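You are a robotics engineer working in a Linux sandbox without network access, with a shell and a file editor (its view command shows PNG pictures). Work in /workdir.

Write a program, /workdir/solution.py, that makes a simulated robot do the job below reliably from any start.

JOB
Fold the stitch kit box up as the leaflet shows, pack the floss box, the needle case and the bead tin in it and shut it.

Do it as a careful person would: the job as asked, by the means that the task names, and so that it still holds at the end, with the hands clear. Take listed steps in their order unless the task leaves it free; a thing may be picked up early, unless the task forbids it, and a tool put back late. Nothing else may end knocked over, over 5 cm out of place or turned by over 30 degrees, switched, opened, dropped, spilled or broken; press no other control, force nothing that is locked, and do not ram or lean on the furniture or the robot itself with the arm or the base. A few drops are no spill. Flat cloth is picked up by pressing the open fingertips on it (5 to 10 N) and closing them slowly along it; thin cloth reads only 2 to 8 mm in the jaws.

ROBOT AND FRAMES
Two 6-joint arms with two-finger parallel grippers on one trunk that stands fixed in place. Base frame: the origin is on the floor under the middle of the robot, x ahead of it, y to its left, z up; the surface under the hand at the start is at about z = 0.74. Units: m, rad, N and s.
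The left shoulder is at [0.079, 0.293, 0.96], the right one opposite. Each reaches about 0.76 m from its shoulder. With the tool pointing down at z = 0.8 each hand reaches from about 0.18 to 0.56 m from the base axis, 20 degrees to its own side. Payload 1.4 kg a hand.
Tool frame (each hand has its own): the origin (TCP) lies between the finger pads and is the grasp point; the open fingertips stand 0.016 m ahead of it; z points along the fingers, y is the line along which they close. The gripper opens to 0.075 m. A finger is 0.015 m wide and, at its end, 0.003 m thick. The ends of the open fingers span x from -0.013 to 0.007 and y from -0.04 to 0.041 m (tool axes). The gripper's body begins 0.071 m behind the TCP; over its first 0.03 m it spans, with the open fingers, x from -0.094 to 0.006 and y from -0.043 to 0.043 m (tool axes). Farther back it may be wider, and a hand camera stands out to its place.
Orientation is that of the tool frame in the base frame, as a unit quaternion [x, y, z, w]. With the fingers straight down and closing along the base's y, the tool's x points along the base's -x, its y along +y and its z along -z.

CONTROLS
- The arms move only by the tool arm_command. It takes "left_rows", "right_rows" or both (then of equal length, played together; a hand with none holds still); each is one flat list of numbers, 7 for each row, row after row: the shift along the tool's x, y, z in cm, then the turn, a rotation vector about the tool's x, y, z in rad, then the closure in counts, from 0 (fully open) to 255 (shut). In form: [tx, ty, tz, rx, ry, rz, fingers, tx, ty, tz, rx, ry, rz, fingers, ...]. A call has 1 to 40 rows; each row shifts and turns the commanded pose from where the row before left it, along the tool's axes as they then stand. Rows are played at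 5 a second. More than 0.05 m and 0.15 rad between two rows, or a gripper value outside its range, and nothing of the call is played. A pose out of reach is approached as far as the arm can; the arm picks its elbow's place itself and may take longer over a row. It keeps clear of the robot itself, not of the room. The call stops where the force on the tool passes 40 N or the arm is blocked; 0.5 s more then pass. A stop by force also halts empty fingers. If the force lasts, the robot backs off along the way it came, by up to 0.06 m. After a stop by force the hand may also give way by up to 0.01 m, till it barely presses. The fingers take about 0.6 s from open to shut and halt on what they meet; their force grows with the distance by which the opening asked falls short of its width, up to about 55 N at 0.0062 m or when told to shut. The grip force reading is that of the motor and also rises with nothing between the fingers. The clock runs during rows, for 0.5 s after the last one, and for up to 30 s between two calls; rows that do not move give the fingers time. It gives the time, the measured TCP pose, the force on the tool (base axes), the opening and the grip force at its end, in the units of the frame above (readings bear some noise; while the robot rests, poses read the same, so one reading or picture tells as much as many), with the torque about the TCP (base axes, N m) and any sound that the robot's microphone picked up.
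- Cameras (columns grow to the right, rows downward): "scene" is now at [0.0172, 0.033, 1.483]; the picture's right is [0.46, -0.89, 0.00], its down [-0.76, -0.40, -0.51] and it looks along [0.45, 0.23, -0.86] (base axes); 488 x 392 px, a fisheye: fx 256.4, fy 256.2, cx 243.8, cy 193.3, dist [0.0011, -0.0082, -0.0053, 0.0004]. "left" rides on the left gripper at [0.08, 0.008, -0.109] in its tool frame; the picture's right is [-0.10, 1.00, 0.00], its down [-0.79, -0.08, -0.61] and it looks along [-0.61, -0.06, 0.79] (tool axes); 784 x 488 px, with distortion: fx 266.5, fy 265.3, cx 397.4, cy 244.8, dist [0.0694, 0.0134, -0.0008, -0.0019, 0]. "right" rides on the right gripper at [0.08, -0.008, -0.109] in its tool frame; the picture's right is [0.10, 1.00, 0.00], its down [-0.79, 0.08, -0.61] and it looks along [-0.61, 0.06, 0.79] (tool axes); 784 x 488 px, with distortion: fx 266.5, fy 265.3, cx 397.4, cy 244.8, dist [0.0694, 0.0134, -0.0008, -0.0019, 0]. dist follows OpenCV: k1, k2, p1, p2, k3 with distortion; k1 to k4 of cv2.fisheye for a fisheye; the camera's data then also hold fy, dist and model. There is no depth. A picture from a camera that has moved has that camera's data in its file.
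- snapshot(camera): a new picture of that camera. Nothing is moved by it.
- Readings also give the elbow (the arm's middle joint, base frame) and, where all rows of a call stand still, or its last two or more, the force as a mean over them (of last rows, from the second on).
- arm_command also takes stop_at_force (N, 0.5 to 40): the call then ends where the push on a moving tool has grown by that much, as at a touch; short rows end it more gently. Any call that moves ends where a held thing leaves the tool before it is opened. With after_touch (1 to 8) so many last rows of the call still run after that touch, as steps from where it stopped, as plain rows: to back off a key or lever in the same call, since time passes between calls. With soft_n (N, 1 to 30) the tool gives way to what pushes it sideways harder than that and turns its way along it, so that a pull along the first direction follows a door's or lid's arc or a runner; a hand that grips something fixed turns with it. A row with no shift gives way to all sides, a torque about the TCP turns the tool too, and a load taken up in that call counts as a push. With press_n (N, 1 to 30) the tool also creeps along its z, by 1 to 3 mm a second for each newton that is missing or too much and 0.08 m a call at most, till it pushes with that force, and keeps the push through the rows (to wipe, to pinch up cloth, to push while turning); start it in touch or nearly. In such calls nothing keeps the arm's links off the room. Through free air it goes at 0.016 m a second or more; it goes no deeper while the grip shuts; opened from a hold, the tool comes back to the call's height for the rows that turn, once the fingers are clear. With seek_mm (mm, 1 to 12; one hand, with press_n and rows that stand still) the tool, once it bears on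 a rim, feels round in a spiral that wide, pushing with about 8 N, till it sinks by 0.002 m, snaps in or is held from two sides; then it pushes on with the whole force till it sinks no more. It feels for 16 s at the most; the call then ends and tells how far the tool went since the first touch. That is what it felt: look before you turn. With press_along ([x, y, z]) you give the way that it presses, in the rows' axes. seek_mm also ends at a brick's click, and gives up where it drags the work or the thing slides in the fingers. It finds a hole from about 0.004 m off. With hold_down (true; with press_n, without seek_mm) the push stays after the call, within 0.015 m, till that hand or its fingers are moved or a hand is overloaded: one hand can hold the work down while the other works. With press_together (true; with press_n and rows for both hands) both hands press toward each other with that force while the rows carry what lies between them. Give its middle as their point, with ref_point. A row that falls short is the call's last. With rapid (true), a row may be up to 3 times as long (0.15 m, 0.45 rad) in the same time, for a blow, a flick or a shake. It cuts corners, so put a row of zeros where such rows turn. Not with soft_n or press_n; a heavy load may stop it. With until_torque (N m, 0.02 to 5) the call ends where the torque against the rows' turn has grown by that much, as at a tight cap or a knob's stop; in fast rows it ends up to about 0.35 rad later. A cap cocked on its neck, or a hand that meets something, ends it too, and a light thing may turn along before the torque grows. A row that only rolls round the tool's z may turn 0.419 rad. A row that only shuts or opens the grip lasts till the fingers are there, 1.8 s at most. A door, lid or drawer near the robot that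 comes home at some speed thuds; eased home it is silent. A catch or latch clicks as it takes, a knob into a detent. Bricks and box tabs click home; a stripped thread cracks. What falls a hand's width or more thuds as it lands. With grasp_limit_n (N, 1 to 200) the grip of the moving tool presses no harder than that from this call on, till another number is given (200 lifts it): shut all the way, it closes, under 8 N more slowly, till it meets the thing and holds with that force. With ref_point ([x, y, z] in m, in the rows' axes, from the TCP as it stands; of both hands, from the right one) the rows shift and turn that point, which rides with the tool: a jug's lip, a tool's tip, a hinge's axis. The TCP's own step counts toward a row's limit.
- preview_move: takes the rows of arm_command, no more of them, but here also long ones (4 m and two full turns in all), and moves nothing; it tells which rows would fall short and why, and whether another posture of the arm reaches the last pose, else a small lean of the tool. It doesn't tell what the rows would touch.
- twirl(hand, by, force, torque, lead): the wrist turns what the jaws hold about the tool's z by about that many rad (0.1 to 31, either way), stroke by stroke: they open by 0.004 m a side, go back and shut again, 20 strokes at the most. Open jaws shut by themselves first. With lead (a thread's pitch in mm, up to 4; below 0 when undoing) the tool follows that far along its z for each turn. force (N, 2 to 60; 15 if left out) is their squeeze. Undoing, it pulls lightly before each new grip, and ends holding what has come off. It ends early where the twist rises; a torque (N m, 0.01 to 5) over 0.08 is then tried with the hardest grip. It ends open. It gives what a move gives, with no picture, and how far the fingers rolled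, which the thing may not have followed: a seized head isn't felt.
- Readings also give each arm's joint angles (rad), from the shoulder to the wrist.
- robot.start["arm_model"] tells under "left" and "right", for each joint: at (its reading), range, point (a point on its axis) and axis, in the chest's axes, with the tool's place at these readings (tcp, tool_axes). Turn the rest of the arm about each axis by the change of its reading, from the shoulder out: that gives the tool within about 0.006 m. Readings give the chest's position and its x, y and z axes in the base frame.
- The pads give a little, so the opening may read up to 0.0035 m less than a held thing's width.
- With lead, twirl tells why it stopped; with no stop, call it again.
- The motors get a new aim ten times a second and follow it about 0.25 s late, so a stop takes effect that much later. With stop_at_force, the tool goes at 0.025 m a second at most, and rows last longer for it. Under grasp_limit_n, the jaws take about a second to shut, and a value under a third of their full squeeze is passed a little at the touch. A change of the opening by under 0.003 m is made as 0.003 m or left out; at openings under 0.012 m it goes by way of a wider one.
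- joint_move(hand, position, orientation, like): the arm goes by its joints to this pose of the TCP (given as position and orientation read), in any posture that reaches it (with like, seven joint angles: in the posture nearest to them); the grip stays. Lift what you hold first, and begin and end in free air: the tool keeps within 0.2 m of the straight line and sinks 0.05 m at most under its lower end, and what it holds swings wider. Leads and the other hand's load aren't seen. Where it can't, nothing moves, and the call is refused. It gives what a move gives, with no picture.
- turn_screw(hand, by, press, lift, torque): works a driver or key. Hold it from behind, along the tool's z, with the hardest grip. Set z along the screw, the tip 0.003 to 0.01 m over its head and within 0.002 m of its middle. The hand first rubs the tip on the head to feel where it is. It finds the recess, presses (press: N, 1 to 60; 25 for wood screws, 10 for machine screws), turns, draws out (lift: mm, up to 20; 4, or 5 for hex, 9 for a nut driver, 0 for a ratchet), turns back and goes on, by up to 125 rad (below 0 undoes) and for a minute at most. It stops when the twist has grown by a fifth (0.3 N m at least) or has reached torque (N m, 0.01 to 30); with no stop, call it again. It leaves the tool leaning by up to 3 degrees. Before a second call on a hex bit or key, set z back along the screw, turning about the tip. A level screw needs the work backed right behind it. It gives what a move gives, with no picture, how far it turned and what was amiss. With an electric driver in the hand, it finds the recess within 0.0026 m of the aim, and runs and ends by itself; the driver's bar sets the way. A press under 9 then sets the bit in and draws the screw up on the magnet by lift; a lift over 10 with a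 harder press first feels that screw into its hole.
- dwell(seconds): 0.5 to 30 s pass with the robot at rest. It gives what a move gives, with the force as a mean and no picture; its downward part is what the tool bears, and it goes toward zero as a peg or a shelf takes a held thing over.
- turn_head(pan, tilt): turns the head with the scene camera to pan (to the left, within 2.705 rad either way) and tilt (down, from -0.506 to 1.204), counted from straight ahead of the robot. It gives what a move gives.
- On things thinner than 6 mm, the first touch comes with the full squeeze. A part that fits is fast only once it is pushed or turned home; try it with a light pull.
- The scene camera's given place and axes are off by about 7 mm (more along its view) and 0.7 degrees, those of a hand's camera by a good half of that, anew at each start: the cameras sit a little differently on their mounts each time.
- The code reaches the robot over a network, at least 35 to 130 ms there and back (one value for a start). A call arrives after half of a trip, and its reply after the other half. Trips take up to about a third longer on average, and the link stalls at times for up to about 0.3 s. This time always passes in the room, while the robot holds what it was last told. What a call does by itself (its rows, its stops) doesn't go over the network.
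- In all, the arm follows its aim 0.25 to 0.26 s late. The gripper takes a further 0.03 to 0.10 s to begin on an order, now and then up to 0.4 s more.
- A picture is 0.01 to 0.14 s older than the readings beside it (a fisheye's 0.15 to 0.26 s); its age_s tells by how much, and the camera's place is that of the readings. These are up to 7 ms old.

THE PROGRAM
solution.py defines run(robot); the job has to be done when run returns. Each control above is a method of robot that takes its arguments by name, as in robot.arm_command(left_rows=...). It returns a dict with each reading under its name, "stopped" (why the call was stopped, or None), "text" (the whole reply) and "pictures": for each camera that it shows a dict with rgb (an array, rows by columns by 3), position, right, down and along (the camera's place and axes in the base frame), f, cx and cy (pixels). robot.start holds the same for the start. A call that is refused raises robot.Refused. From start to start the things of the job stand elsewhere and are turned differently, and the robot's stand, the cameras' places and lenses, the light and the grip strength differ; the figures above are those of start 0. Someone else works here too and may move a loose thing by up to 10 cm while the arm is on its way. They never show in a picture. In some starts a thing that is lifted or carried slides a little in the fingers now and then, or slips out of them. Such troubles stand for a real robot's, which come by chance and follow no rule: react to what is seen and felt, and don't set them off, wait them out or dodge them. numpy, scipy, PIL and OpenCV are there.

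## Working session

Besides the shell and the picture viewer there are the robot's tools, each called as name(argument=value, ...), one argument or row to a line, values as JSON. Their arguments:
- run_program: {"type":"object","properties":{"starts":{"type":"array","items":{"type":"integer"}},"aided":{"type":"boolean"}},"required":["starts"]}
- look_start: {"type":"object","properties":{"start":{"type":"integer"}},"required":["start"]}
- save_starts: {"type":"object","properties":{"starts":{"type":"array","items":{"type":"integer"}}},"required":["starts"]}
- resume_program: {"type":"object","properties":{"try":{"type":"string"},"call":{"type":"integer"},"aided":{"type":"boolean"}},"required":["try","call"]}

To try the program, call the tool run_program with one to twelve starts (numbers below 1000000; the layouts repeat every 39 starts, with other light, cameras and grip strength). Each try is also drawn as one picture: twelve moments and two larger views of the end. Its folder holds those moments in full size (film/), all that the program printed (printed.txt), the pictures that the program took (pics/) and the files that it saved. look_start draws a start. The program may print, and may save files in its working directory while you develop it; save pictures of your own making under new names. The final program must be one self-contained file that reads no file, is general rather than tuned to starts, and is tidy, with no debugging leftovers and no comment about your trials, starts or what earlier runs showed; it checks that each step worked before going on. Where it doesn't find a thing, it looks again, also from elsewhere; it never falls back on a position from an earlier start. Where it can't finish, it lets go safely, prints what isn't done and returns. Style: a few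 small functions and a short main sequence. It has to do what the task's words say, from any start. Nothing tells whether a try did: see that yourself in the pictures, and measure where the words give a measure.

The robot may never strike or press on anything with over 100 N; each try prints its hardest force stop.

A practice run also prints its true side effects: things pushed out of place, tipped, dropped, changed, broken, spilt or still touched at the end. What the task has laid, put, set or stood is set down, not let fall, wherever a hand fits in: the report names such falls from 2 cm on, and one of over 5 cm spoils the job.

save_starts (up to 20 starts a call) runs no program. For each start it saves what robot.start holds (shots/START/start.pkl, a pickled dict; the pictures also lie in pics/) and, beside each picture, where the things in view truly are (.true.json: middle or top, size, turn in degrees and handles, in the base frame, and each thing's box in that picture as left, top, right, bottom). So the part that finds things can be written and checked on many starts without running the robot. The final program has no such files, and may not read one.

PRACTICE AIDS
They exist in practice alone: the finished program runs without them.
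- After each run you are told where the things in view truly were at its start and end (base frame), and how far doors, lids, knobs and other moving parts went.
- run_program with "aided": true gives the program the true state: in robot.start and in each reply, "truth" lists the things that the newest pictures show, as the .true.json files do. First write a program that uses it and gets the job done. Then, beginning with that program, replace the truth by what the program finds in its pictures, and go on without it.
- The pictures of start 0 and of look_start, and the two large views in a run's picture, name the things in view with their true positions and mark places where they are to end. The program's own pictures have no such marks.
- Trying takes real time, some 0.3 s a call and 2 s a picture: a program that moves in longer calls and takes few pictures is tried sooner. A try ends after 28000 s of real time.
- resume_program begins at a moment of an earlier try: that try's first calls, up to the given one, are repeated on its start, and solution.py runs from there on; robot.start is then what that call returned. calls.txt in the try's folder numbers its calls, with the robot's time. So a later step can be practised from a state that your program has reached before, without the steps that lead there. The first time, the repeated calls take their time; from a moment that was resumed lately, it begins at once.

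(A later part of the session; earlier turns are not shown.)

```bash
cd /workdir; cat src/d_job.py
```

```text
# ---------------------------------------------------------------- working on the box
def leaning(toward, deg):
    """The way fingers point that lean by deg from straight down toward a level direction."""
    return np.sin(np.radians(deg)) * unit(toward) - np.cos(np.radians(deg)) * Z


def polar(out, deg):
    return np.cos(np.radians(deg)) * out + np.sin(np.radians(deg)) * Z


def raised(T, height):
    return frame(p=height * Z) @ T


class Job:
    def __init__(self, robot):
        self.rig = Rig(robot)
        self.left, self.right = self.rig.hands
        self.box = None

    def go(self, paths, **options):
        """Move hands through lists of (true pose, gap[, force pushed with])."""
        return self.rig.play({hand: [(hand.aim_for(step[0], *step[2:]), step[1]) for step in path] for hand, path in paths.items()}, **options)

    def look(self, *cameras, moved=(8, 8, 4), loose=None, unknown=None):
        views = [self.rig.view(hand) for hand in cameras]
        if unknown:
            self.box.fit(views, moved, loose)
            self.box.scan(views, unknown, range(0, 130, 6))
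            loose = {**(loose or {}), unknown: 6}
        support = self.box.fit(views, moved, loose)
        for hand, view in zip(cameras, views):
            if hand:
                hand.error = view.error
            elif self.rig.head_error is None:
                self.rig.head_error = view.error
        seen(self, cameras, views, support, loose)
        return support

    def at(self, u, v, z=0.0):
        return apply(flat_frame(*self.box.place), (u, v, z))

    def ready(self, hand):
        return pose((330, 260 * hand.side, 150), leaning(-Y * hand.side, 10))

    def touch_pose(self, hand, point):
        """Fingertips on a point, leaning away from the other hand, and outward as far as the reach asks."""
        away = (point - hand.pivots[0]) * (1, 1, 0)
        lean = np.clip((np.linalg.norm(away) - 400) / 4.5, 0, 50)
        return pose(point, leaning(away, lean) - 0.35 * hand.side * Y)

    def drag(self, goal, spots):
        """Slide the box to a place with fingertips pressed on it. spots: hand -> (u, v)"""
        start = self.box.place
        way = np.array([*(goal[:2] - start[:2]), wrap(goal[2] - start[2])])
        places = [start + s * way for s in np.linspace(0, 1, 2 + int(abs(way[2]) / 15))]
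        tracks = {hand: [apply(flat_frame(*place), (*spot, CARD)) for place in places] for hand, spot in spots.items()}
        self.go({h: [(raised(self.touch_pose(h, t[0]), 60), 0)] for h, t in tracks.items()}, speed=40)
        self.go({h: [(self.touch_pose(h, t[0]), 0), (self.touch_pose(h, t[0]), 0, -5 * Z)] for h, t in tracks.items()}, speed=15)
        show(self.rig, 'down', *spots)
        self.go({h: [(self.touch_pose(h, b), 0, -5 * Z + 3.5 * (b - a) / (np.linalg.norm(b - a) + 1)) for a, b in zip(t, t[1:])] for h, t in tracks.items()}, speed=15)
        show(self.rig, 'dragged', *spots)
        self.go({h: [(self.touch_pose(h, t[-1]), 0), (raised(self.touch_pose(h, t[-1]), 60), 0)] for h, t in tracks.items()})
        self.box.place = places[-1]

    def find_box(self):
        view = self.rig.view()
        share = self.box.search(view)
        support = self.box.fit([view], (8, 8, 4), reaches=(16, 10, 6, 4, 4))
        print('search', share); seen(self, [None], [view], support, None)

    def turn_blank(self, goal):
        """Turn the flat blank by two opposite ears, in strokes that keep the hands side by side."""
        for _ in range(6):
            left = wrap(goal[2] - self.box.place[2])
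            if abs(left) < 8 and np.linalg.norm(goal[:2] - self.box.place[:2]) < 20:
                return True
            strokes = []
            for spot in ((110, 95), (-110, 95), (110, -95), (-110, -95)):
                bearing = wrap(np.degrees(np.arctan2(spot[1], spot[0])) + self.box.place[2] - 90)
                if abs(bearing) < 60:
                    turn = np.clip(bearing + left, -55, 55) - bearing
                    strokes.append((abs(left - turn) + 0.1 * abs(bearing + turn / 2), turn, spot))
            _, turn, spot = min(strokes)
            self.drag(np.array([*goal[:2], self.box.place[2] + turn]), {self.left: spot, self.right: -np.array(spot)})
            self.find_box()
        return False

    def hinge(self, name, along=0.0):
        """A point of a panel's crease as it lies, and the level way out from it."""
        point, axis, out = crease(name)
        T = self.box.frames()[PANELS[name][0]]
        return apply(T, point + along * abs(axis)), T[:3, :3] @ out

    def hold(self, hand, u, v):
        """Press the card down at a point; gives the hand's pose."""
        held = pose(self.at(u, v, CARD), leaning(-Y * hand.side, 25) + self.touch_pose(hand, self.at(u, v))[0, 2] * X)
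        self.go({hand: [(raised(held, 65), 0)]}, speed=40)
        self.go({hand: [(held, 0), (held, 0, -18 * Z)]}, speed=14)
        return held

    def let_go(self, hand, held):
        self.go({hand: [(held, 0), (raised(held, 70), 0)]})

    def lift_edge(self, hand, holder, held, name, length, along=0.0, push=10.0, lifting=6.5, top=50, tries=5):
        """Raise a flat panel's edge: push a finger pad against it and carry it up by friction."""
        gap = 20

        def finger(point):
            T = pose(point, leaning(-out, 12), out * np.sign(out[1]))
            return frame(p=-T[:3, 1] * np.sign(out[1]) * gap / 2) @ T

        for _ in range(tries):
            hinge, out = self.hinge(name, along)
            self.go({hand: [(finger(hinge + (length + 14) * out + 30 * Z), gap)], holder: [(held, 0, -18 * Z)]}, speed=40)
            self.look(hand)
            hinge, out = self.hinge(name, along)
            edge = hinge + length * out - CARD / 2 * Z
            self.go({hand: [(finger(edge + 11 * out + 8 * Z), gap), (finger(edge + 10 * out), gap, -3 * Z), (finger(edge), gap, -3 * Z - push * out)],
                     holder: [(held, 0, -18 * Z)] * 2 + [(held, 0, -18 * Z + 0.6 * push * out)]}, speed=9)
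            show(self.rig, 'in', hand, holder)
            self.go({hand: [(finger(hinge + length * polar(out, a)), gap, min(lifting, 0.5 * a) * polar(out, a + 90) - push * polar(out, a)) for a in (5, 13, 25, top)]}, speed=3)
            show(self.rig, 'up', hand, holder)
            corner = hand.tip() + gap / 2 * out - hinge
            angle = np.degrees(np.arctan2(corner[2], corner @ out))
            held_on = hand.force @ polar(out, angle) > 0.5 * push
            self.go({hand: [(finger(hinge + (length + 12) * polar(out, angle)), gap), (finger(edge + 20 * out + 38 * Z), gap)], holder: [(held, 0, -18 * Z)]}, speed=15)
            show(self.rig, f'back {angle:.0f} {held_on}', hand)
            if held_on and angle > 0.6 * top:
                self.box.folds[name] = 0.55 * (angle - 10)
                return True
        return False

    def fold_over(self, hand, name, length, angle, along=0.0, seconds=6):
        radius = length - 13

        def finger(point):
            return pose(point, leaning(-out, 42), out * np.sign(out[1]))

        hinge, out = self.hinge(name, along)
        self.go({hand: [(finger(hinge + (length + 20) * out + 25 * Z), 0)]})
        self.look(hand, loose={name: 10})
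        hinge, out = self.hinge(name, along)
        self.go({hand: [(finger(hinge + (length + 14) * out + 2 * Z), 0), (finger(hinge + radius * out + 2 * Z), 0, -1 * Z - 2 * out)] +
                 [(finger(hinge + radius * polar(out, a) - 4 * polar(out, a + 90)), 0, 6.5 * polar(out, a + 90)) for a in (*range(20, angle - 10, 25), angle)]}, speed=8)
        for extra in (4, 7, 10, 13, 16):
            tip = hand.tip() - hinge
            reached = np.degrees(np.arctan2(tip[2], tip @ out)) - 3
            show(self.rig, f'over {reached:.0f}', hand)
            if reached > angle - 2:
                break
            self.go({hand: [(finger(hinge + radius * polar(out, angle) - 4 * polar(out, angle + 90)), 0, (6.5 + extra) * polar(out, angle + 90))]}, speed=4)
        self.rig.note(self.rig.robot.dwell(seconds=seconds))
        show(self.rig, 'dwelt', hand)
        self.go({hand: [(finger(hinge + radius * polar(out, 100)), 0), (finger(hinge + 45 * out + 70 * Z), 0)]}, speed=20)
        self.box.folds[name] = 0.57 * angle

    def take(self, hand, grip):
        """Grip an upright wall. grip: the hand's pose in box axes."""
        self.go({hand: [(raised(flat_frame(*self.box.place) @ grip, 55), 45)]}, speed=40)
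        self.look(hand)
        self.grip, T = grip, flat_frame(*self.box.place) @ grip
        self.go({hand: [(T, 45), (T, 0)]}, speed=20, wait=3, grasp_limit_n=30)
        show(self.rig, 'gripped', hand)

    def release(self, hand):
        T = hand.true()
        self.go({hand: [(T, 40)] * 2 + [(raised(T, 60), 40)]}, speed=20)

    def carry(self, hand, grip, goal):
        """Take the box by an upright wall and slide it to a place."""
        self.take(hand, grip)
        start = self.box.place
        way = np.array([*(goal[:2] - start[:2]), wrap(goal[2] - start[2])])
        self.go({hand: [(flat_frame(*start + s * way) @ grip, 0) for s in np.linspace(0, 1, 2 + int(abs(way[2]) / 15))[1:]]}, speed=20)
        show(self.rig, 'carried', hand)
        self.release(hand)
        self.box.place = start + way

    def fold_ear(self, hand, name, angle=138):
        """Swing an ear in round its upright crease with the shut fingers as a peg."""
        def peg(turn, lift=0):
            T = self.box.frames()[PANELS[name][0]]
            point, axis, out = crease(name)
            root = apply(T, point + name[1] * 113 * X)
            radial, onward = (T[:3, :3] @ polar(out, a) for a in (turn, turn + 90))
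            tip = root + 38 * radial - 10 * onward
            away = (root - hand.pivots[0]) * (1, 1, 0)
            lean = np.degrees(np.arcsin(np.clip((np.linalg.norm(away) - 440) / 186, 0, 0.8)))
            return pose(tip + lift * Z, leaning(away, lean) - 0.15 * hand.side * Y, rot(Z, -hand.side * 25 * (root[0] < 330)) @ Y), onward

        self.go({hand: [(peg(-60, 50)[0], 0)]}, speed=40)
        self.look(hand)
        self.go({hand: [(peg(-60, 45)[0], 0), (peg(-60)[0], 0)] + [(peg(a)[0], 0, 2 * peg(a)[1]) for a in (-35, -10, 15, 40, 60)]}, speed=12)
        show(self.rig, 'ear60', hand)
        self.go({hand: [(peg(a)[0], 0, 2 * peg(a)[1]) for a in (*range(85, angle - 10, 25), angle)]}, speed=12)
        show(self.rig, 'ear', hand)
        self.rig.note(self.rig.robot.dwell(seconds=3))
        self.go({hand: [(peg(0.75 * angle, 5)[0], 0), (peg(0.45 * angle, 15)[0], 0), (peg(0.45 * angle, 50)[0], 0)]}, speed=20)
        show(self.rig, 'off', hand)
        self.box.folds[name] = 0.57 * angle

    def fork(self, name, inward, z, lean, gap, push=(0, 0)):
        """A step that sets the outer fingertip's pad so far inward of a crease, leaning inward."""
        hinge, out = self.hinge(name)
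        T = pose(hinge - inward * out + (z - hinge[2]) * Z, leaning(-out, lean), out * np.sign(out[1]))
        return frame(p=-T[:3, 1] * np.sign(out[1]) * gap / 2) @ T, gap, -push[0] * out + push[1] * Z

    def raise_front(self, hand):
        """Break the front crease: go under the lifted edge and push the wall up."""
        self.go({hand: [self.fork('front', -122, 28, 42, 0)]})
        self.look(hand, loose={'top': 10})
        self.go({hand: [self.fork('front', *step) for step in (
            (-115, 4, 42, 0), (-84, 4, 42, 0, (1, 0)), (-58, 18, 42, 0, (2, 1)), (-36, 32, 42, 0, (3, 3)), (-20, 42, 42, 0, (4, 1.5)), (-8, 44, 42, 0, (4, 0)))]}, speed=10); show(self.rig, 'f70', hand)
        self.go({hand: [self.fork('front', -55, 28, 42, 0), self.fork('front', -100, 20, 48, 0)]}, speed=20); show(self.rig, 'back', hand)

    def roll_front(self, hand):
        """Hold the front wall up with one finger, roll the inner wall over with the other, and squeeze."""
        for tag, *steps in (
                ('start', (-115, 14, 55, 58), (-70, 14, 55, 58)),
                ('up', (-35, 22, 55, 58, (1, 0)), (-18, 25, 55, 58, (1.5, -1))),
                ('at', (-9, 25, 48, 56, (2, -2))),
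                ('l35', (-6, 25, 35, 50, (2, -3))),
                ('l20', (-5, 24, 20, 42, (2, -5))),
                ('l5', (-4, 20, 5, 36, (1, -7))),
                ('l0', (-3, 8, 0, 33, (0, -9)))):
            self.go({hand: [self.fork('front', *step) for step in steps]}, speed=10, turn=5) or self.go({hand: [self.fork('front', *steps[-1])]}, speed=10, turn=5); show(self.rig, tag, hand)
        for gap in (24, 14, 14):
            self.go({hand: [self.fork('front', max(-1.5, 3.5 - gap / 2), 9, 0, gap)]}, speed=3, wait=3, grasp_limit_n=50); show(self.rig, f'gap{gap}', hand)

    def hook_tabs(self, hand, holder, held):
        out = self.hinge('front')[1]
        for z, outward, down in ((9, 4, 0), (24, 4, 0), (24, 10, 0), (24, 16, 0), (20, 16, 8), (16, 16, 14), (12, 13, 16), (10, 9, 14), (10, 4, 6)):
            self.go({hand: [self.fork('front', -20, z, -5, 28, (-outward, -down))], holder: [(held, 0, -22 * Z - 0.5 * outward * out)]}, speed=5); show(self.rig, f'{z} {outward} {down}', hand, holder)
        self.go({hand: [self.fork('front', -12, 12, 0, 34), self.fork('front', -12, 70, 0, 34)], holder: [(held, 0, -18 * Z)]}, speed=15); show(self.rig, 'rel', hand)

    def seat_front(self, hand):
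        """Press on the top of the double wall to push its tabs down into their slots."""
        top = pose(self.at(0, -67, 52), leaning(Y, 3), hand.side * X)
        self.go({hand: [(raised(top, 25), 30)]})
        self.look(hand)
        top = pose(self.at(0, -67, 52), leaning(Y, 3), hand.side * X)
        self.go({hand: [(raised(top, 12), 30), (top, 30)]}, speed=8); show(self.rig, 'touch', hand)
        for f in (8, 16, 24):
            self.go({hand: [(top, 30, -f * Z)]}, speed=8, wait=2); show(self.rig, f'press{f}', hand)
        self.go({hand: [(top, 30), (raised(top, 40), 30)]}); show(self.rig, 'off', hand)

    def shift(self, hand, goal, tilt=0):
        """Slide the gripped box to a place and tip it onto its front edge."""
        start, path = np.r_[self.box.place, self.box.tilt], []
        way = np.array([*(goal[:2] - start[:2]), wrap(goal[2] - start[2]), tilt - start[3]])
        for share in np.linspace(0, 1, 2 + int(abs(way[2:]).max() / 12))[1:]:
            self.box.place, self.box.tilt = (start + share * way)[:3], (start + share * way)[3]
            path.append((self.box.frames()['base'] @ self.grip, 0))
        self.go({hand: path + [(*path[-1], -4 * Z)]}, speed=20, turn=5)
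        show(self.rig, 'shifted', hand)

    def raise_back(self, hand, holder):
        """With the box tipped forward, grip lid and flap as one and turn them round the back crease."""
        def grip(back, gap, off=0, tilt=0):
            return self.box.frames({'back': back}, tilt)['lid'] @ pose((0, 235 + off, CARD / 2), -Y, -Z), gap

        tilt = self.box.tilt
        self.go({hand: [grip(0, 60, 85, tilt)]}); show(self.rig, 'above', hand)
        self.look(None, hand, loose={'back': 3})
        back = self.box.folds['back']
        self.go({hand: [grip(back, 60, 65, tilt), grip(back, 60, 0, tilt), grip(back, 0, 0, tilt)]}, speed=15, wait=5, grasp_limit_n=30); show(self.rig, 'grip', hand, holder)
        tilts = np.linspace(tilt, 0, 5)[1:]
        self.go({hand: [grip(tilt - t, 0, 2, t) for t in tilts], holder: [(self.box.frames(tilt=t)['base'] @ self.grip, 0, -4 * Z) for t in tilts]}, speed=12, turn=4)
        self.box.tilt = 0; self.rig.view(); show(self.rig, 'level', hand, holder)
        self.go({hand: [grip(a, 0, 2) for a in (50, 62, 74, 84, 92)]}, speed=15, turn=5); self.rig.view(); show(self.rig, 'up', hand, holder)
        self.rig.note(self.rig.robot.dwell(seconds=8))
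        self.go({hand: [grip(a, 0) for a in (80, 66, 52)] + [grip(52, 50)] * 3 + [grip(52, 50, 85)]}, speed=20); self.rig.view(); show(self.rig, 'off', hand, holder)
        self.box.folds['back'] = 52

    def fold_wing(self, hand, s, angle=160):
        """Grip a wing from the lid's end and twist it in round its crease."""
        name = 'wing', s

        def grip(turn, gap, off=0):
            return self.box.frames({name: turn})[name] @ pose((s * 111, 212 + off, CARD / 2), rot(Z, -s * 12) @ -Y, -s * Z), gap

        self.go({hand: [grip(0, 60, 75)]}); show(self.rig, 'above', hand)
        self.look(None, hand, loose={'back': 6, 'lid': 2})
        self.go({hand: [grip(0, 60, 40), grip(0, 60), grip(0, 0)]}, speed=15, wait=5, grasp_limit_n=30); show(self.rig, 'grip', hand, self.right)
        for turns in ((15, 30, 45, 60), (75, 90, 105, 120), (135, 145), (angle,)):
            self.go({hand: [grip(a, 0) for a in turns]}, speed=10, turn=6); self.rig.view(); show(self.rig, f'tw{turns[-1]}', hand, self.right)
        self.rig.note(self.rig.robot.dwell(seconds=8)); show(self.rig, 'dwelt', hand)
        self.go({hand: [grip(a, 0) for a in (140, 120, 100, 90)] + [grip(90, 25)] * 3 + [grip(90, 25, 75)]}, speed=20); self.rig.view(); show(self.rig, 'off', hand, self.right)
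        self.box.folds[name] = 90

    def fold_flap(self, hand, angle=128):
        """Grip the flap and turn it in round its crease while the lid goes down."""
        def grip(back, turn, gap, off=0):
            return self.box.frames({'back': back, 'flap': turn})['flap'] @ pose((-30, 265 + off, CARD / 2), -Y, -Z), gap

        self.go({hand: [grip(self.box.folds['back'], 0, 50, 55)]}); show(self.rig, 'above', hand)
        self.look(None, hand, loose={'back': 6, 'lid': 2})
        back = self.box.folds['back']
        self.go({hand: [grip(back, 0, 50, 40), grip(back, 0, 50), grip(back, 0, 0)]}, speed=15, wait=5, grasp_limit_n=30); show(self.rig, 'grip', hand, self.right)
        for shares in ((.1, .2, .3), (.4, .5, .6), (.7, .8), (.9, 1)):
            self.go({hand: [grip(back + k * (15 - back), k * angle, 0) for k in shares]}, speed=10, turn=6); self.rig.view(); show(self.rig, f'tw{shares[-1]}', hand, self.right)
        self.rig.note(self.rig.robot.dwell(seconds=8)); show(self.rig, 'dwelt', hand)
        self.go({hand: [grip(b, a, 0) for b, a in ((22, 108), (30, 92), (38, 78))] + [grip(38, 78, 40)] * 3 + [grip(38, 78, 40, 60)]}, speed=20); self.rig.view(); show(self.rig, 'off', hand, self.right)
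        self.box.folds.update(back=40, flap=78)

    def on_lid(self, back, lid, reach, press=0, forward=0):
        """A step that sets the shut fingertips on the outside of the lid, so far from its crease."""
        T = self.box.frames({'back': back, 'lid': lid})['lid']
        out = self.hinge('back')[1]
        return pose(apply(T, (0, 119.6 + reach, -1)), leaning(-out, np.interp(lid, (20, 70), (57, 25))), out), 0, press * T[:3, 2] - forward * out

    def shut_lid(self, hand, guide):
        """Push the back wall up and the lid over, while a finger on the front wall steers the flap in."""
        out = self.hinge('back')[1]
        held = self.box.frames()['base'] @ self.grip
        self.go({hand: [self.on_lid(25, 0, 190)]})
        self.look(None, guide, loose={'back': 10})
        self.go({hand: [self.on_lid(b, 0, s) for b, s in ((4, 165), (5, 117), (25, 112), (40, 102), (55, 85))]}, speed=20); self.rig.view(); show(self.rig, '55', hand, guide)
        self.go({hand: [self.on_lid(70, 0, 82), self.on_lid(90, 0, 82, 1), self.on_lid(90, 12, 82, 2), self.on_lid(90, 24, 80, 2.5)], guide: [(held, 0, -4 * Z + out)]}, speed=12); self.rig.view(); show(self.rig, 'lid24', hand, guide)
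        self.go({guide: [self.fork('front', -1.5, 35, 0, 23, (2, -1))] * 2 + [self.fork('front', -1.5, 36, 42, 23, (2, -1))]}, speed=8, turn=5); self.rig.view(); show(self.rig, 'horn', hand, guide)
        for lid, press, steep, gap in ((40, 2.5, 42, 23), (56, 2.5, 42, 23), (56, 2.5, 17, 19), (66, 5, 17, 19), (76, 7, 17, 19), (78, 10, 17, 19)):
            self.go({hand: [self.on_lid(90, lid, 80, press, 2 * (lid > 50))], guide: [self.fork('front', -1.5, 37, steep, gap, (2, -1))]}, speed=6, turn=3); self.rig.view(); show(self.rig, f'{lid} {steep}', hand, guide)
        self.rig.view(guide)

    def press_lid(self, hand, guide):
        self.go({guide: [self.fork('front', -3, 38, 17, 19), self.fork('front', -10, 62, 17, 19), self.fork('front', -30, 75, 25, 19)], hand: [self.on_lid(90, 80, 80, 7, 1)]}, speed=8); self.rig.view(); show(self.rig, 'out', hand, guide)
        for force in (8, 14, 20):
            self.go({hand: [self.on_lid(90, 90, 80, force, 1)]}, speed=5, wait=1); self.rig.view(); show(self.rig, f'press{force}', hand)
        self.go({hand: [self.on_lid(90, 90, 80), (raised(self.on_lid(90, 90, 80)[0], 60), 0)]}, speed=10); self.rig.view(); show(self.rig, 'off', hand)
        self.rig.note(self.rig.robot.dwell(seconds=5)); self.rig.view(); show(self.rig, 'later', guide)
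```

```bash
cd /workdir; cat my/e2.py my/r.sh my/lg.sh; ls src my; cat src/dbg.py src/harness.py 2>/dev/null
```

```text
def begin(j):
    spy=j.rig.robot; L,R=j.left,j.right
    j.box=Box((400,100,0))
    j.go({h:[(j.ready(h),75)] for h in (L,R)},speed=45)
    spy.turn_head(pan=0.0,tilt=1.1)
    for h in (L,R): print(j.rig.find_mount(h),h.mount)
    j.find_box(); j.look(None,L,R)
    return j.turn_blank(np.array([378,0,90.]))
def sides(j):
    L,R=j.left,j.right
    for h,o,s in((R,L,-1),(L,R,1)):
        j.go({h:[(pose(j.at(s*150,0,75),leaning(-Y*h.side,12)),0)]},speed=40)
        held=j.hold(o,-s*15,0)
        if not j.lift_edge(h,o,held,('side',s),47.9): return False
        j.fold_over(h,('side',s),47.9,150)
        j.let_go(o,held)
        j.look(None,o,unknown=('side',s))
def to_g(j):
    L,R=j.left,j.right
    j.go({R:[(j.ready(R),0)]},speed=45)
    j.carry(L,pose((90,0,20),leaning(-Y,15),X),np.array([385,60,0.]))
    j.look(None,L,moved=(15,15,10),loose={('side',1):5,('side',-1):5})
def ears(j):
    L,R=j.left,j.right
    for s in(1,-1):
        j.take(L,pose((s*87,48,24),leaning(-Y,30),X)); j.box.folds['side',s]=90
        j.fold_ear(R,('front ear',s))
        j.release(L); j.box.folds['side',s]=78
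    j.go({R:[(pose(j.at(0,-150,70),leaning(Y,12)),20)]})
    j.look(None,R)
def lift_front(j):
    L,R=j.left,j.right
    j.held=j.hold(L,0,20)
    j.lift_edge(R,L,j.held,'front',99.3,top=25,lifting=4,tries=1)
def raise_front(j): j.raise_front(j.right)
def front(j):
    L,R=j.left,j.right
    j.roll_front(R)
    j.let_go(L,j.held)
    j.box.folds.update(front=90,top=90,inner=90)
    for s in(-1,1): j.box.folds['side',s]=j.box.folds['front ear',s]=90
    j.look(None,L,R)
def seat(j):
    j.left.aim=j.left.read; j.go({j.left:[(j.ready(j.left),0)]})
    j.box.folds['back ear',1]=j.box.folds['back ear',-1]=-35
    j.seat_front(j.right)
    j.box.folds['back ear',1]=j.box.folds['back ear',-1]=-35
def back_ears(j):
    L,R=j.left,j.right
    j.go({L:[(j.ready(L),0)]})
    held=j.hold(R,0,-15)
    for s in(1,-1): j.fold_ear(L,('back ear',s),145)
    j.let_go(R,held)
    j.look(None,L,R)
def seat2(j):
    L,R=j.left,j.right
    j.go({L:[(j.ready(L),0)],R:[j.fork('front',-15,75,0,36)]}); j.look(R)
    j.go({R:[j.fork('front',-15,26,0,36)]})
    j.go({R:[j.fork('front',3.5,26,0,0)]},speed=30,wait=6,grasp_limit_n=10); show(j.rig,'grip',R); print(j.rig.robot.last['text'])
    for f in (8,16,24,30):
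        j.go({R:[j.fork('front',3.5,20,0,0,(0,-f))]},speed=5,wait=1); show(j.rig,f'down{f}',R)
    j.go({R:[j.fork('front',3.5,R.tip()[2],0,0)]},speed=10)
    j.release(R); show(j.rig,'rel',R); j.look(None,R)
def roll(j): j.roll_front(j.right)
def hook(j): j.hook_tabs(j.right,j.left,j.held)
def back(j):
    L,R=j.left,j.right
    j.take(R,pose((-20,-68,18)))
    j.shift(R,np.array([420,-20,20.]),40)
    j.raise_back(L,R)
def wing1(j):
    j.shift(j.right,np.array([440,-20,30.]),5); j.fold_wing(j.left,1)
def wing2(j):
    j.go({j.left:[(raised(j.left.true(),50),25)]})
    j.shift(j.right,np.array([445,-20,28.]),60-j.box.folds['back']-j.box.folds['lid']); j.fold_wing(j.left,-1)
def flap(j):
    j.go({j.left:[(pose((380,250,260),leaning(-Y,30)),50)]})
    j.shift(j.right,np.array([385,45,0.])); j.fold_flap(j.left)
def shut(j):
    j.go({j.left:[(pose((380,250,200),leaning(-Y,30)),0)]})
    j.shift(j.right,np.array([400,-20,8.])); j.box.folds.update(back=20,lid=3); j.release(j.right); j.take(j.right,pose((0,-68,35)))
    j.shut_lid(j.left,j.right)
def press(j): j.press_lid(j.left,j.right)
#!/bin/bash
# r.sh RESUME_PKL|None "stage,stage"
cd /workdir; R=None; [ "$1" != None ] && R="'/workdir/$(ls runs/$1.pkl)'"
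echo "RESUME=$R; STAGES=[$2]" > my/_st.py; my/mk.sh my/e2.py my/_st.py; python3 -c "import ast;ast.parse(open('solution.py').read())"
#!/bin/bash
# lg.sh RUN[_startK] : short log
cat /workdir/runs/$1*/log.txt | sed -E 's/ (FW|WT|IW)[0-9.]+\??//g; s/ (LS|RS|LFE|RFE|LBE|RBE)(8[4-9]|9[0-3])\??//g; s/ +/ /g' | cut -c1-${2:-200}
my:
_st.py
a.png
b.png
cam.py
e1.py
e2.py
fits.py
geo.py
kin.py
lay.py
lg.sh
lib0.py
lib1.py
load.py
mk.sh
pics.py
plan.py
r.sh
rect.npy
sc.py
scan1.py
scan2.py
scan3.py
scan4.py
scan5.py
scenes.png
sheet.py
t1.py
t2.py
t3.py
t4.py
t5.py
t6.py
t7.py
t8.py
t9.py
tab.py

src:
a_geom.py
b_vis.py
c_arm.py
d_job.py
dbg.py
harness.py


TRUE_NAMES = {'front': 'front wall', 'top': 'wall top', 'inner': 'inner wall', 'back': 'back wall', 'lid': 'lid', 'flap': 'lid flap'}
for _s, _n in ((-1, 'left'), (1, 'right')):
    TRUE_NAMES.update({('side', _s): _n + ' side', ('front ear', _s): _n + ' front ear', ('back ear', _s): _n + ' back ear', ('wing', _s): _n + ' lid wing'})
SHORT = {k: ''.join(w[0] for w in v.split()).upper() for k, v in TRUE_NAMES.items()}
SHORT['lid'] = 'LID'; SHORT['flap'] = 'FL'
np.set_printoptions(precision=1, suppress=True, linewidth=200)


def overlay(view, box):
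    im = np.clip(view.rgb[:, :, ::-1] * 210, 0, 255).astype(np.uint8).copy()
    for name, T in box.frames().items():
        pts = np.array([(*p, CARD) for p in PANELS[name][3]])
        for a, b in zip(pts, np.roll(pts, -1, 0)):
            px, q = view.project(apply(T, a + (b - a) * np.linspace(0, 1, 12)[:, None]))
            px = px[q[:, 2] > 15]
            if len(px) > 1:
                cv2.polylines(im, [(px * 16).astype(np.int32)], False, (0, 255, 0), 1, cv2.LINE_AA, 4)
    return im


class Spy:
    """Wraps the robot: keeps the truth, prints odd lines."""
    def __init__(self, robot):
        self._r = robot; self.start = robot.start; self.Refused = robot.Refused; self.truth = {}; self.n = 0; self.t = 0; self.note(robot.start)
    def note(self, r):
        for t in r.get('truth', []): self.truth[t['name']] = t
        self.seen = {t['name'] for t in r.get('truth', [])}; self.t = r.get('time_s', self.t)
    def __getattr__(self, k):
        f = getattr(self._r, k)
        def call(**kw):
            r = f(**kw); self.n += 1; self.note(r); self.last = r
            if k not in ('snapshot', 'preview_move'):
                odd = [l for l in r['text'].split('\n') if not l.startswith(('left_', 'right_', 'time_s', 'chest', 'head', 'left joints', 'right joints', 'truth', 'stops so far'))]
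                if odd: print(f'   >>{self.n}', ' | '.join(odd)[:300])
            return r
        return call
    def state(self):
        self.locked = self.truth.get('stitch kit box back wall', {'now': 0})['now'] > 5
        if 'stitch kit box' not in self.truth: return ''
        b = self.truth['stitch kit box']; o = f"box{np.array(b['centre']) * 1000 - [0, 0, 740]} {b['yaw']:.0f} t{b['tilt']:.0f}"
        for k, n in TRUE_NAMES.items():
            t = self.truth.get('stitch kit box ' + n)
            if t and abs(t['now']) > 0.9 and not (self.locked and k not in ('back', 'lid', 'flap') and k[0] != 'wing' and abs(t['now'] - 90) < 5): o += f" {SHORT[k]}{t['now']:.{int(k in ('front', 'top', 'inner'))}f}" + ('' if t['name'] in self.seen else '?')
        return o
    def box(self):
        b = self.truth['stitch kit box']; B = Box([b['centre'][0] * 1000, b['centre'][1] * 1000, b['yaw']])
        for k, n in TRUE_NAMES.items(): B.folds[k] = self.truth.get('stitch kit box ' + n, {'now': 0})['now']
        return B


def show(rig, tag, *hands):
    spy = rig.robot; o = f'{spy.n:3d} {tag:9s} t{spy.t:.0f}'
    B = np.linalg.inv(flat_frame(*spy.box().place)) if 'stitch kit box' in spy.truth else np.eye(4)
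    for h in hands:
        o += f" {h.name[0]}{apply(B, h.tip())} F{(B[:3, :3] @ -h.force).round().astype(int)}" + (f" w{h.width:.0f}" if h.width > 1 else '')
    print(o, '|', spy.state())


def seen(job, cameras, views, support, loose):
    spy = job.rig.robot; o = f'{spy.n:3d} look n{support} place{job.box.place}'
    for k in loose or {}: o += f' {SHORT[k]}{job.box.folds[k]:.0f}'
    for i, (h, v) in enumerate(zip(cameras, views)):
        o += f" {h.name[0] if h else 'h'}{v.error}"
        im = overlay(v, job.box)
        cv2.imwrite(f'fit{spy.n - len(views) + 1 + i:03d}.jpg', cv2.rotate(im, cv2.ROTATE_180) if h else im[170:620, 128:848])
    print(o, '|', spy.state())


def run(robot):
    import pickle, sys, traceback, os
    out = sys.stdout; sys.stdout = open('log.txt', 'w', buffering=1)
    if RESUME:
        d = pickle.load(open(RESUME, 'rb'))
        j = Job.__new__(Job); j.__dict__.update(d['job']); j.rig = Rig.__new__(Rig); j.rig.heard = []; j.rig.__dict__.update(d['rig'])
        j.rig.robot = Spy(robot); j.rig.robot.n = d['n']; j.rig.robot.truth = {**d['truth'], **j.rig.robot.truth}
        hs = []
        for hd in d['hands']:
            h = Hand.__new__(Hand); h.__dict__.update(hd); hs.append(h)
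        j.left, j.right = j.rig.left, j.rig.right = j.rig.hands = hs
        j.box = Box((0, 0, 0)); j.box.__dict__.update(d['box'])
    else:
        j = Job(Spy(robot))
    try:
        for st in STAGES:
            print('=====', st.__name__); ok = st(j); spy = j.rig.robot
            d = dict(job={k: v for k, v in j.__dict__.items() if k not in ('rig', 'left', 'right', 'box')}, rig={k: v for k, v in j.rig.__dict__.items() if k not in ('robot', 'left', 'right', 'hands')},
                     hands=[h.__dict__ for h in j.rig.hands], box=j.box.__dict__, n=spy.n, truth=spy.truth)
            pickle.dump(d, open(st.__name__ + '.pkl', 'wb'))
            print('#####', st.__name__, 'call', spy.n, f't{spy.t:.0f}', ok, spy.state())
            if ok is False: break
    except Exception:
        traceback.print_exc(file=sys.stdout); print('CRASH', file=out)
    sys.stdout = out
```

```bash
cd /workdir; cat my/mk.sh my/load.py my/lay.py my/plan.py my/pics.py my/sc.py; ls shots/5 shots/5/pics; cat shots/5/pics/*scene.true.json | head -c 2500; ls runs | tr '\n' ' '
```

```text
#!/bin/bash
# usage: mk.sh file...  -> solution.py = library + debug + given files
cd /workdir; cat src/[a-d]_*.py src/dbg.py "$@" src/harness.py > solution.py
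import json,glob,pickle,sys,time
for _f in ('a_geom','b_vis','dbg'): exec(open(f'/workdir/src/{_f}.py').read())
sys.path.insert(0,'/workdir/my')
import lay
def pic(f):
    c=json.load(open(f.replace('.png','.json'))); c['rgb']=cv2.imread(f)[:,:,::-1].copy(); return c
def grid(ims,cols=2,w=784):
    ims=[cv2.resize(i,(w,int(w*488/784)),interpolation=cv2.INTER_AREA) for i in ims]
    while len(ims)%cols: ims.append(ims[0]*0)
    cv2.imwrite('/workdir/my/a.png',np.vstack([np.hstack(ims[i:i+cols]) for i in range(0,len(ims),cols)]))
import json,glob,numpy as np,pickle
EDGE=dict(zip(range(39),[190,230,228,226,212,328,266,192,230,194,314,282,224,184,220,274,226,228,234,180,232,188,272,232,276,230,226,318,184,202,226,280,228,226,228,222,272,290,222]))
def truth(s):
    T={}
    for f in glob.glob(f'/workdir/shots/{s}/pics/*.true.json'):
        d=json.load(open(f)); d=d if isinstance(d,list) else d.get('things',d)
        for t in d: T[t['name']]=t
    return T
if __name__=='__main__':
  for s in range(39):
    T=truth(s); b=T['stitch kit box']; c=np.array(b['centre'][:2]); a=np.radians(b['yaw']); R=np.array([[np.cos(a),-np.sin(a)],[np.sin(a),np.cos(a)]])
    o=f"{s:2d} e{EDGE[s]} box{(c*1000).round().astype(int)} {b['yaw']:5.0f} "
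    for n in('floss box','needle case','bead tin','leaflet'):
        if n in T:
            p=np.array(T[n]['centre'][:2]); o+=f" {n[:1]}{(p*1000).round().astype(int)}"+(f"uv{((p-c)@R*1000).round().astype(int)}" if n!='leaflet' else f"{T[n].get('yaw',0):.0f}")
    print(o)
exec(open('my/load.py').read())
ims=[]
for s in map(int,sys.argv[1:]):
    v=View(pic(f'shots/{s}/pics/000_scene.png'))
    xs,ys=np.arange(850,100,-3.),np.arange(450,-700,-3.)
    P=np.array([(x,y,0) for x in xs for y in ys]); px=v.project(P)[0].reshape(len(xs),-1,2)
    im=np.clip(lookup(v.rgb,px)[:,:,::-1]*210,0,255).astype(np.uint8).copy()
    cv2.rectangle(im,(int((450+265)/3),int((850-520)/3)),(int((450+350)/3),int((850-290)/3)),(0,0,255),1)
    cv2.putText(im,str(s),(5,18),0,0.6,(0,255,255),2); ims.append(im)
while len(ims)%4: ims.append(ims[0]*0)
cv2.imwrite('my/a.png',np.vstack([np.hstack(ims[i:i+4]) for i in range(0,len(ims),4)]))
import sys,glob,cv2,numpy as np
# pics.py RUN cols n1 n2 ... : program pictures by call number (scene ones are cropped)
a=sys.argv[1].split(':'); d=glob.glob(f'/workdir/runs/{int(a[0]):03d}_start'+(a[1] if len(a)>1 else '*'))[0]
cols=int(sys.argv[2]); W={1:784,2:700,3:500,4:380}[cols]; ims=[]
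for n in sys.argv[3:]:
    for f in sorted(glob.glob(f'{d}/pics/{int(n):03d}_*.png')):
        im=cv2.imread(f)
        im=im[130:280,130:370] if 'scene' in f else cv2.rotate(im,cv2.ROTATE_180)
        im=cv2.resize(im,(W,W*488//784),interpolation=cv2.INTER_CUBIC if 'scene' in f else cv2.INTER_AREA); cv2.putText(im,f.split('/')[-1][:-4],(5,18),0,0.6,(0,255,255),2); ims.append(im)
while len(ims)%cols: ims.append(ims[0]*0)
cv2.imwrite('/workdir/my/a.png',np.vstack([np.hstack(ims[i:i+cols]) for i in range(0,len(ims),cols)]))
exec(open('my/load.py').read()); exec(open('src/c_arm.py').read())
st=pickle.load(open('shots/19/start.pkl','rb'))
L,R=Hand('left',st),Hand('right',st)
def margin(h,T):
    q,e=h.solve(T)
    m=np.degrees(np.minimum(q-h.limits[:,0],h.limits[:,1]-q))
    return (-e if e>1 else m.min()),m.argmin()
def f(h,Ts): return ' '.join('%4.0f/%d'%margin(h,T) for T in Ts)
def root(p,t): return flat_frame(*p)@about(rot(X,t),np.array([0,-73.,0]))
def fr(p,t,**f):
    folds=dict.fromkeys(CREASES,0.0); folds.update(f.get('folds',{})); return panel_frames(root(p,t),folds)
shots/5:
pics
start.pkl

shots/5/pics:
000_left.json
000_left.png
000_left.true.json
000_right.json
000_right.png
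000_right.true.json
000_scene.json
000_scene.png
000_scene.true.json
{"time_s": 0.0, "things": [{"name": "stitch kit box", "centre": [0.474, 0.173, 0.741], "size": [0.173, 0.143, 0.003], "yaw": 39.0, "tilt": 0, "foot_top_z": [0.74, 0.743], "box": [147, 193, 204, 252]}, {"name": "floss box", "centre": [0.518, -0.09, 0.75], "size": [0.075, 0.042, 0.02], "yaw": 1.0, "tilt": 0, "foot_top_z": [0.74, 0.76], "box": [239, 188, 254, 210]}, {"name": "stitch kit box inside", "top": [0.473, 0.175, 0.743], "size": [0.146, 0.106], "yaw": 39.0}, {"name": "needle case", "centre": [0.69, 0.023, 0.748], "size": [0.06, 0.032, 0.017], "yaw": 82.0, "tilt": 0, "foot_top_z": [0.74, 0.757], "box": [202, 162, 219, 171]}, {"name": "bead tin", "centre": [0.361, -0.033, 0.749], "size": [0.044, 0.044, 0.018], "yaw": -153.0, "tilt": 0, "foot_top_z": [0.74, 0.758], "box": [228, 235, 243, 250]}, {"name": "stitch kit box left back ear", "centre": [0.328, 0.177, 0.741], "handles": [[0.323, 0.199, 0.741]], "moves": "turns", "axis": [0.78, 0.63, 0.0], "pivot": [0.345, 0.156, 0.741], "now": 0.0, "shut_open": [90.0, 0.0], "box": [161, 250, 183, 269]}, {"name": "stitch kit box back wall", "centre": [0.414, 0.248, 0.741], "moves": "turns", "axis": [0.78, 0.63, 0.0], "pivot": [0.429, 0.229, 0.741], "now": -0.0, "shut_open": [90.0, 0.0], "box": [132, 219, 173, 260]}, {"name": "stitch kit box left lid wing", "centre": [0.277, 0.257, 0.741], "handles": [[0.259, 0.257, 0.741]], "moves": "turns", "axis": [-0.63, 0.78, 0.0], "pivot": [0.293, 0.266, 0.741], "now": 0.0, "shut_open": [90.0, 0.0], "box": [129, 259, 162, 293]}, {"name": "stitch kit box lid", "centre": [0.357, 0.318, 0.741], "moves": "turns", "axis": [0.78, 0.63, 0.0], "pivot": [0.399, 0.266, 0.741], "now": -0.0, "shut_open": [90.0, 0.0], "box": [104, 226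, 162, 289]}, {"name": "stitch kit box left side", "centre": [0.388, 0.103, 0.741], "moves": "turns", "axis": [-0.63, 0.78, 0.0], "pivot": [0.407, 0.119, 0.741], "now": 0.0, "shut_open": [90.0, 0.0], "box": [173, 222, 215, 261]}, {"name": "stitch kit box lid flap", "centre": [0.302, 0.384, 0.741], "handles": [[0.295, 0.394, 0.741]], "moves": "turns", "axis": [0.78, 0.63, 0.0], "pivot": [0.315, 0.369, 0.741], "now": 0.0, "shut_open": [90.0, 0.0], "box": [98, 251, 130, 291]}, {"name": "stitch kit box right back ear", "centre": [0.5, 0.317, 0.741], "handles": [[0.484, 0.33, 0.741]], "moves": "turns", "axis": [0.78, 0.63, 0.0], "pivot": [0.517, 0.296, 0.741], "now": 0.0, "shut_open": [90.0, 0.0], "box": [126, 210, 142, 228]}, {"name": "stitch kit box right lid wi003_start0 004_start0 005_start0 006_start4 007_start4 008_start4 009_start27 010_start27 011_start27 012_start2 013_start2 014_start2 015_start2 016_start2 017_start27 018_start27 019_start27 020_start27 021_start27 022_start2 023_start2 024_start2 025_start4 026_start19 026_start4 026_start9 027_start19 027_start4 028_start19 029_start19 030_start19 031_start19 032_start19 033_start19 034_start19 035_start19 036_start19 037_start19 038_start19 039_start19 040_start19 041_start19 042_start19 043_start19 044_start19 045_start19 046_start19 047_start19 048_start19 049_start19 050_start19 051_start19 052_start19 
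```

View /workdir/start0/pics/000_scene.png

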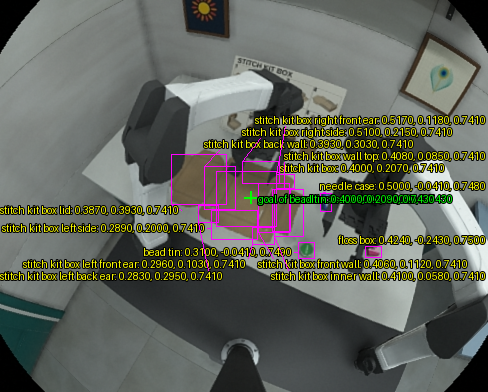

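```bash
cd /workdir; python3 my/lay.py; ls runs/027_start19/pics | head -30; cat runs/027_start19/log.txt | head -30 | cut -c1-220
```

```text
 0 e190 box[400 207]     4  f[ 424 -243]uv[  -7 -451] n[500 -41]uv[  82 -254] b[310 -41]uv[-107 -241]
 1 e230 box[372  85]   -22  f[ 577 -222]uv[ 305 -208] n[ 286 -151]uv[   9 -251] b[ 451 -123]uv[ 151 -163]
 2 e228 box[344  82]     1  f[550 -66]uv[ 203 -152] n[ 501 -220]uv[ 152 -305] b[ 312 -303]uv[ -39 -384]
 3 e226 box[391 101]   -38  f[ 485 -161]uv[ 235 -149] n[ 320 -216]uv[ 139 -294] b[ 400 -180]uv[ 180 -216]
 4 e212 box[436  48]    -1  f[ 277 -214]uv[-154 -265] n[ 373 -355]uv[ -56 -404] b[ 365 -244]uv[ -66 -293]
 5 e328 box[474 173]    39  f[518 -90]uv[-131 -232] n[690  23]uv[  73 -253] b[361 -33]uv[-217  -89]
 6 e266 box[471 145]    24  f[ 636 -158]uv[  27 -344] n[ 434 -105]uv[-135 -213] b[ 342 -144]uv[-235 -212]
 7 e192 box[418 210]     6  f[ 633 -119]uv[ 179 -350] n[ 318 -102]uv[-132 -300] b[ 391 -194]uv[ -69 -399]
 8 e230 box[447 -24]    36  f[ 490 -265]uv[-107 -220] n[ 280 -359]uv[-332 -173] b[ 319 -206]uv[-211  -72]
 9 e194 box[367  91]     5  f[ 341 -247]uv[ -55 -334] n[ 264 -377]uv[-143 -457] b[ 438 -185]uv[  47 -281]
10 e314 box[488 161]    20  f[420 -67]uv[-142 -191] n[658   4]uv[ 106 -206] b[672 -85]uv[  89 -294]
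11 e282 box[509  22]    27  f[ 452 -234]uv[-167 -202] n[ 637 -171]uv[  26 -230] b[ 351 -145]uv[-217  -77]
12 e224 box[363 211]    22  f[503 -19]uv[  44 -266] n[ 366 -115]uv[-119 -303] b[ 637 -164]uv[ 114 -450]
13 e184 box[438 245]   -20  f[462 -70]uv[ 130 -288] n[372 -24]uv[  30 -275] b[ 249 -107]uv[ -57 -395]
14 e220 box[393 156]    26  f[ 517 -236]uv[ -60 -407] n[353 -98]uv[-147 -211] b[ 496 -156]uv[ -44 -326]
15 e274 box[428  12]   -12  f[ 314 -220]uv[ -63 -251] n[ 446 -365]uv[  96 -365] b[ 522 -304]uv[ 158 -290]
16 e226 box[462 213]   -24  f[570 -56]uv[ 208 -202] n[449 -35]uv[  89 -232] b[320  -9]uv[ -39 -261]
17 e228 box[440 143]     8  f[ 488 -224]uv[  -4 -370] n[460 -94]uv[ -13 -237] b[613 -78]uv[ 141 -243]
18 e234 box[448 201]    16  f[ 516 -163]uv[ -35 -369] n[463 -30]uv[ -49 -226] b[354 -32]uv[-155 -198]
19 e180 box[433  48]    -1  f[ 342 -232]uv[ -86 -282] n[ 529 -203]uv[ 100 -249] b[ 316 -334]uv[-110 -384]
20 e232 box[450 145]   -14  f[ 421 -183]uv[  51 -325] n[ 438 -327]uv[ 103 -461] b[ 568 -167]uv[ 190 -274]
21 e188 box[363 151]   161  f[ 555 -205]uv[-297  274] n[ 439 -165]uv[-175  274] b[ 285 -236]uv[-52 391]
22 e272 box[513 205]    26  f[565 -49]uv[ -65 -251] n[343 -73]uv[-275 -175] b[ 371 -221]uv[-314 -321]
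23 e232 box[386  -4]   -24  f[ 481 -320]uv[ 215 -250] n[ 355 -272]uv[  81 -257] b[ 571 -189]uv[244 -94]
24 e276 box[443 183]    43  f[ 625 -120]uv[ -74 -346] n[496 -91]uv[-148 -237] b[ 435 -248]uv[-300 -310]
25 e230 box[412 194]  -150  f[ 589 -162]uv[ 25 397] n[ 301 -124]uv[255 220] b[313 -21]uv[193 137]
26 e226 box[390  34]    -1  f[ 516 -209]uv[ 130 -241] n[ 390 -197]uv[   4 -231] b[ 410 -298]uv[  26 -332]
27 e318 box[454 148]     4  f[590 -75]uv[ 120 -232] n[372 -95]uv[ -99 -237] b[ 465 -136]uv[  -9 -284]
28 e184 box[363 304]  -178  f[ 354 -146]uv[ 25 449] n[633 -51]uv[-257  364] b[376 -31]uv[ -1 335]
29 e202 box[350  64]  -142  f[ 269 -297]uv[286 235] n[ 456 -246]uv[107 310] b[ 281 -165]uv[195 138]
30 e226 box[438 141]    -8  f[ 599 -104]uv[ 194 -220] n[ 396 -176]uv[   3 -320] b[ 595 -220]uv[ 206 -336]
31 e280 box[480  60]    19  f[ 587 -350]uv[ -32 -422] n[ 515 -200]uv[ -52 -257] b[ 402 -189]uv[-155 -210]
32 e228 box[417 144]   -38  f[ 501 -234]uv[ 299 -246] n[ 401 -206]uv[ 203 -286] b[ 390 -119]uv[ 141 -224]
33 e226 box[405 108]   -25  f[542 -70]uv[ 199 -103] n[ 444 -215]uv[ 172 -276] b[ 282 -113]uv[ -18 -252]
34 e228 box[414 286]    -1  f[624 -72]uv[ 216 -354] n[ 372 -207]uv[ -33 -494] b[490  59]uv[  80 -226]
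35 e222 box[425 194]   -22  f[523 -47]uv[ 181 -187] n[632 -23]uv[ 273 -124] b[443 -39]uv[ 104 -209]
36 e272 box[515 222]   -10  f[ 470 -132]uv[  17 -356] n[436 -21]uv[ -36 -253] b[320 -30]uv[-148 -282]
37 e290 box[498  76]    15  f[ 533 -292]uv[ -61 -365] n[ 345 -235]uv[-228 -261] b[ 377 -118]uv[-167 -156]
38 e222 box[498  37]     7  f[ 507 -214]uv[ -22 -250] n[ 295 -190]uv[-229 -201] b[ 403 -211]uv[-125 -235]
000_left.json
000_left.png
000_right.json
000_right.png
000_scene.json
000_scene.png
003_left.json
003_left.png
004_right.json
004_right.png
005_scene.json
005_scene.png
006_scene.json
006_scene.png
007_left.json
007_left.png
008_right.json
008_right.png
014_scene.json
014_scene.png
020_scene.json
020_scene.png
026_right.json
026_right.png
032_right.json
032_right.png
039_scene.json
039_scene.png
040_left.json
040_left.png
===== begin
True [-4.6  5.   6.5]
True [ 2.8 -2.1 -4.1]
search 0.9906405786502966
  5 look n438 place[434.3  40.4  -0.6] h[ 0.5 -0.3 -6.3 -0.1 -0.  -0. ] | box[433.  48.   1.] -1 t0
  8 look n947 place[433.1  45.3  -0.5] h[-0.2  1.2 -6.2  0.1 -0.   0.1] l[ 1.1 -5.2  1.5 -0.2 -3.5 -0. ] r[ 0.4 -1.3  0.5 -0.1 -1.4 -4. ] | box[433.  48.   1.] -1 t0
 10 down      t9 l[105.5  97.2   1.2] F[ 6 -1 -7] r[-108.6 -101.3    2. ] F[ 1  1 -5] | box[433.  48.   1.] -1 t0
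 11 dragged   t14 l[ 82.4 118.9   2.9] F[-4  3 -6] r[ -94.9 -128.2    2.1] F[ 4 -8 -5] | box[384.   7.   2.] 78 t0
search 0.7569670171878442
 13 look n302 place[385.3   4.   78. ] h[-0.2  1.2 -6.2  0.1 -0.   0.1] | box[385.   7.   2.] 78 t0
 15 down      t18 l[108.5  94.2   2.8] F[-1 -2 -7] r[-115.5  -93.4    2.1] F[-1  2 -5] | box[385.   7.   1.] 78 t0
 16 dragged   t20 l[106.4  99.1   3.1] F[ 0  3 -4] r[-109.9 -107.1    2.5] F[ 2 -2 -3] | box[379.   2.   1.] 90 t0
search 0.7171644209146708
 18 look n313 place[379.7  -0.5  90.5] h[-0.2  1.2 -6.2  0.1 -0.   0.1] | box[379.   2.   1.] 90 t0
##### begin call 18 t21 True box[379.   2.   1.] 90 t0
===== sides
 23 look n109 place[378.7   0.5  90.6] r[ 1.3 -1.9 -0.8  0.3 -1.  -3.5] | box[378.   2.   1.] 90 t0
 24 in        t31 r[-122.6   -1.3    2.4] F[12 -1 -3] w21 l[17.8 -1.  -0.4] F[ -8  -2 -20] | box[378.   2.   1.] 90 t0
 25 up        t35 r[-101.4   -1.1   42.8] F[10  1 -6] w21 l[17.8 -1.  -0.4] F[ -8   0 -19] | box[378.   2.   1.] 90 t0 LS57
 26 back 61 True t38 r[-144.2    0.3   39.5] F[-1  2  1] w20 | box[379.   2.   1.] 90 t0 LS30
 28 look n75 place[378.8   0.1  90.6] LS28 r[ 0.8 -0.9 -0.1 -0.2  0.7 -2.4] | box[379.   2.   1.] 90 t0 LS30
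 29 over      t45 r[-59.7   2.1  29.6] F[ 2 -2 -5] | box[379.   2.   1.] 90 t0 LS132
 30 dwelt     t52 r[-59.6   2.   29.5] F[ 2 -1 -4] | box[379.   2.   1.] 90 t0 LS132
 34 look n366 place[377.8  -0.6  90.6] LS78 h[-0.2  1.2 -6.2  0.1 -0.   0.1] l[-1.4 -5.7  2.9 -1.9 -2.3  0. ] | box[378.   2.   2.] 90 t0 LS77
 39 look n94 place[377.2  -0.   90.7] l[-0.5 -4.5  0.5 -1.7 -2.8  0.2] | box[378.   2.   1.] 90 t0 LS77
 40 in        t66 l[119.    2.6   3.5] F[-12  -3   0] w20 r[-20.2   5.2  -0.2] F[  6  -1 -19] | box[378.   2.   1.] 90 t0 LS77
 41 up        t70 l[101.    2.   41.2] F[-9  6 -4] w20 r[-20.3   5.2  -0.2] F[  6   0 -19] | box[378.   2.   1.] 90 t0 LS77 RS52
 42 back 56 True t72 l[141.3   4.5  38.8] F[ 1  3 -1] w20 | box[378.   2.   1.] 90 t0 LS77 RS28
 44 look n103 place[376.9  -0.   91. ] RS25 l[-0.  -3.2 -0.4 -1.  -3.2  0.1] | box[378.   2.   1.] 90 t0 LS77 RS28
 45 over      t80 l[55.3  4.9 28.7] F[-1 -2 -4] | box[378.   2.   1.] 90 t0 LS77 RS134
```

```bash
cd /workdir; python3 - <<'E'
import cv2,numpy as np,glob
# leaflet crops from several starts
ims=[]
for f in ['runs/027_start19/pics/005_scene.png','runs/027_start4/pics/005_scene.png']:
    im=cv2.imread(f); ims.append(cv2.resize(im,None,fx=1.6,fy=1.6,interpolation=cv2.INTER_CUBIC))
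cv2.imwrite('my/a.png',np.hstack(ims))
E
ls runs/003_start0/pics | head -20
```

```text
000_left.json
000_left.png
000_right.json
000_right.png
000_scene.json
000_scene.png
002_left.json
002_left.png
004_left.json
004_left.png
007_left.json
007_left.png
009_left.json
009_left.png
011_left.json
011_left.png
012_scene.json
012_scene.png
```

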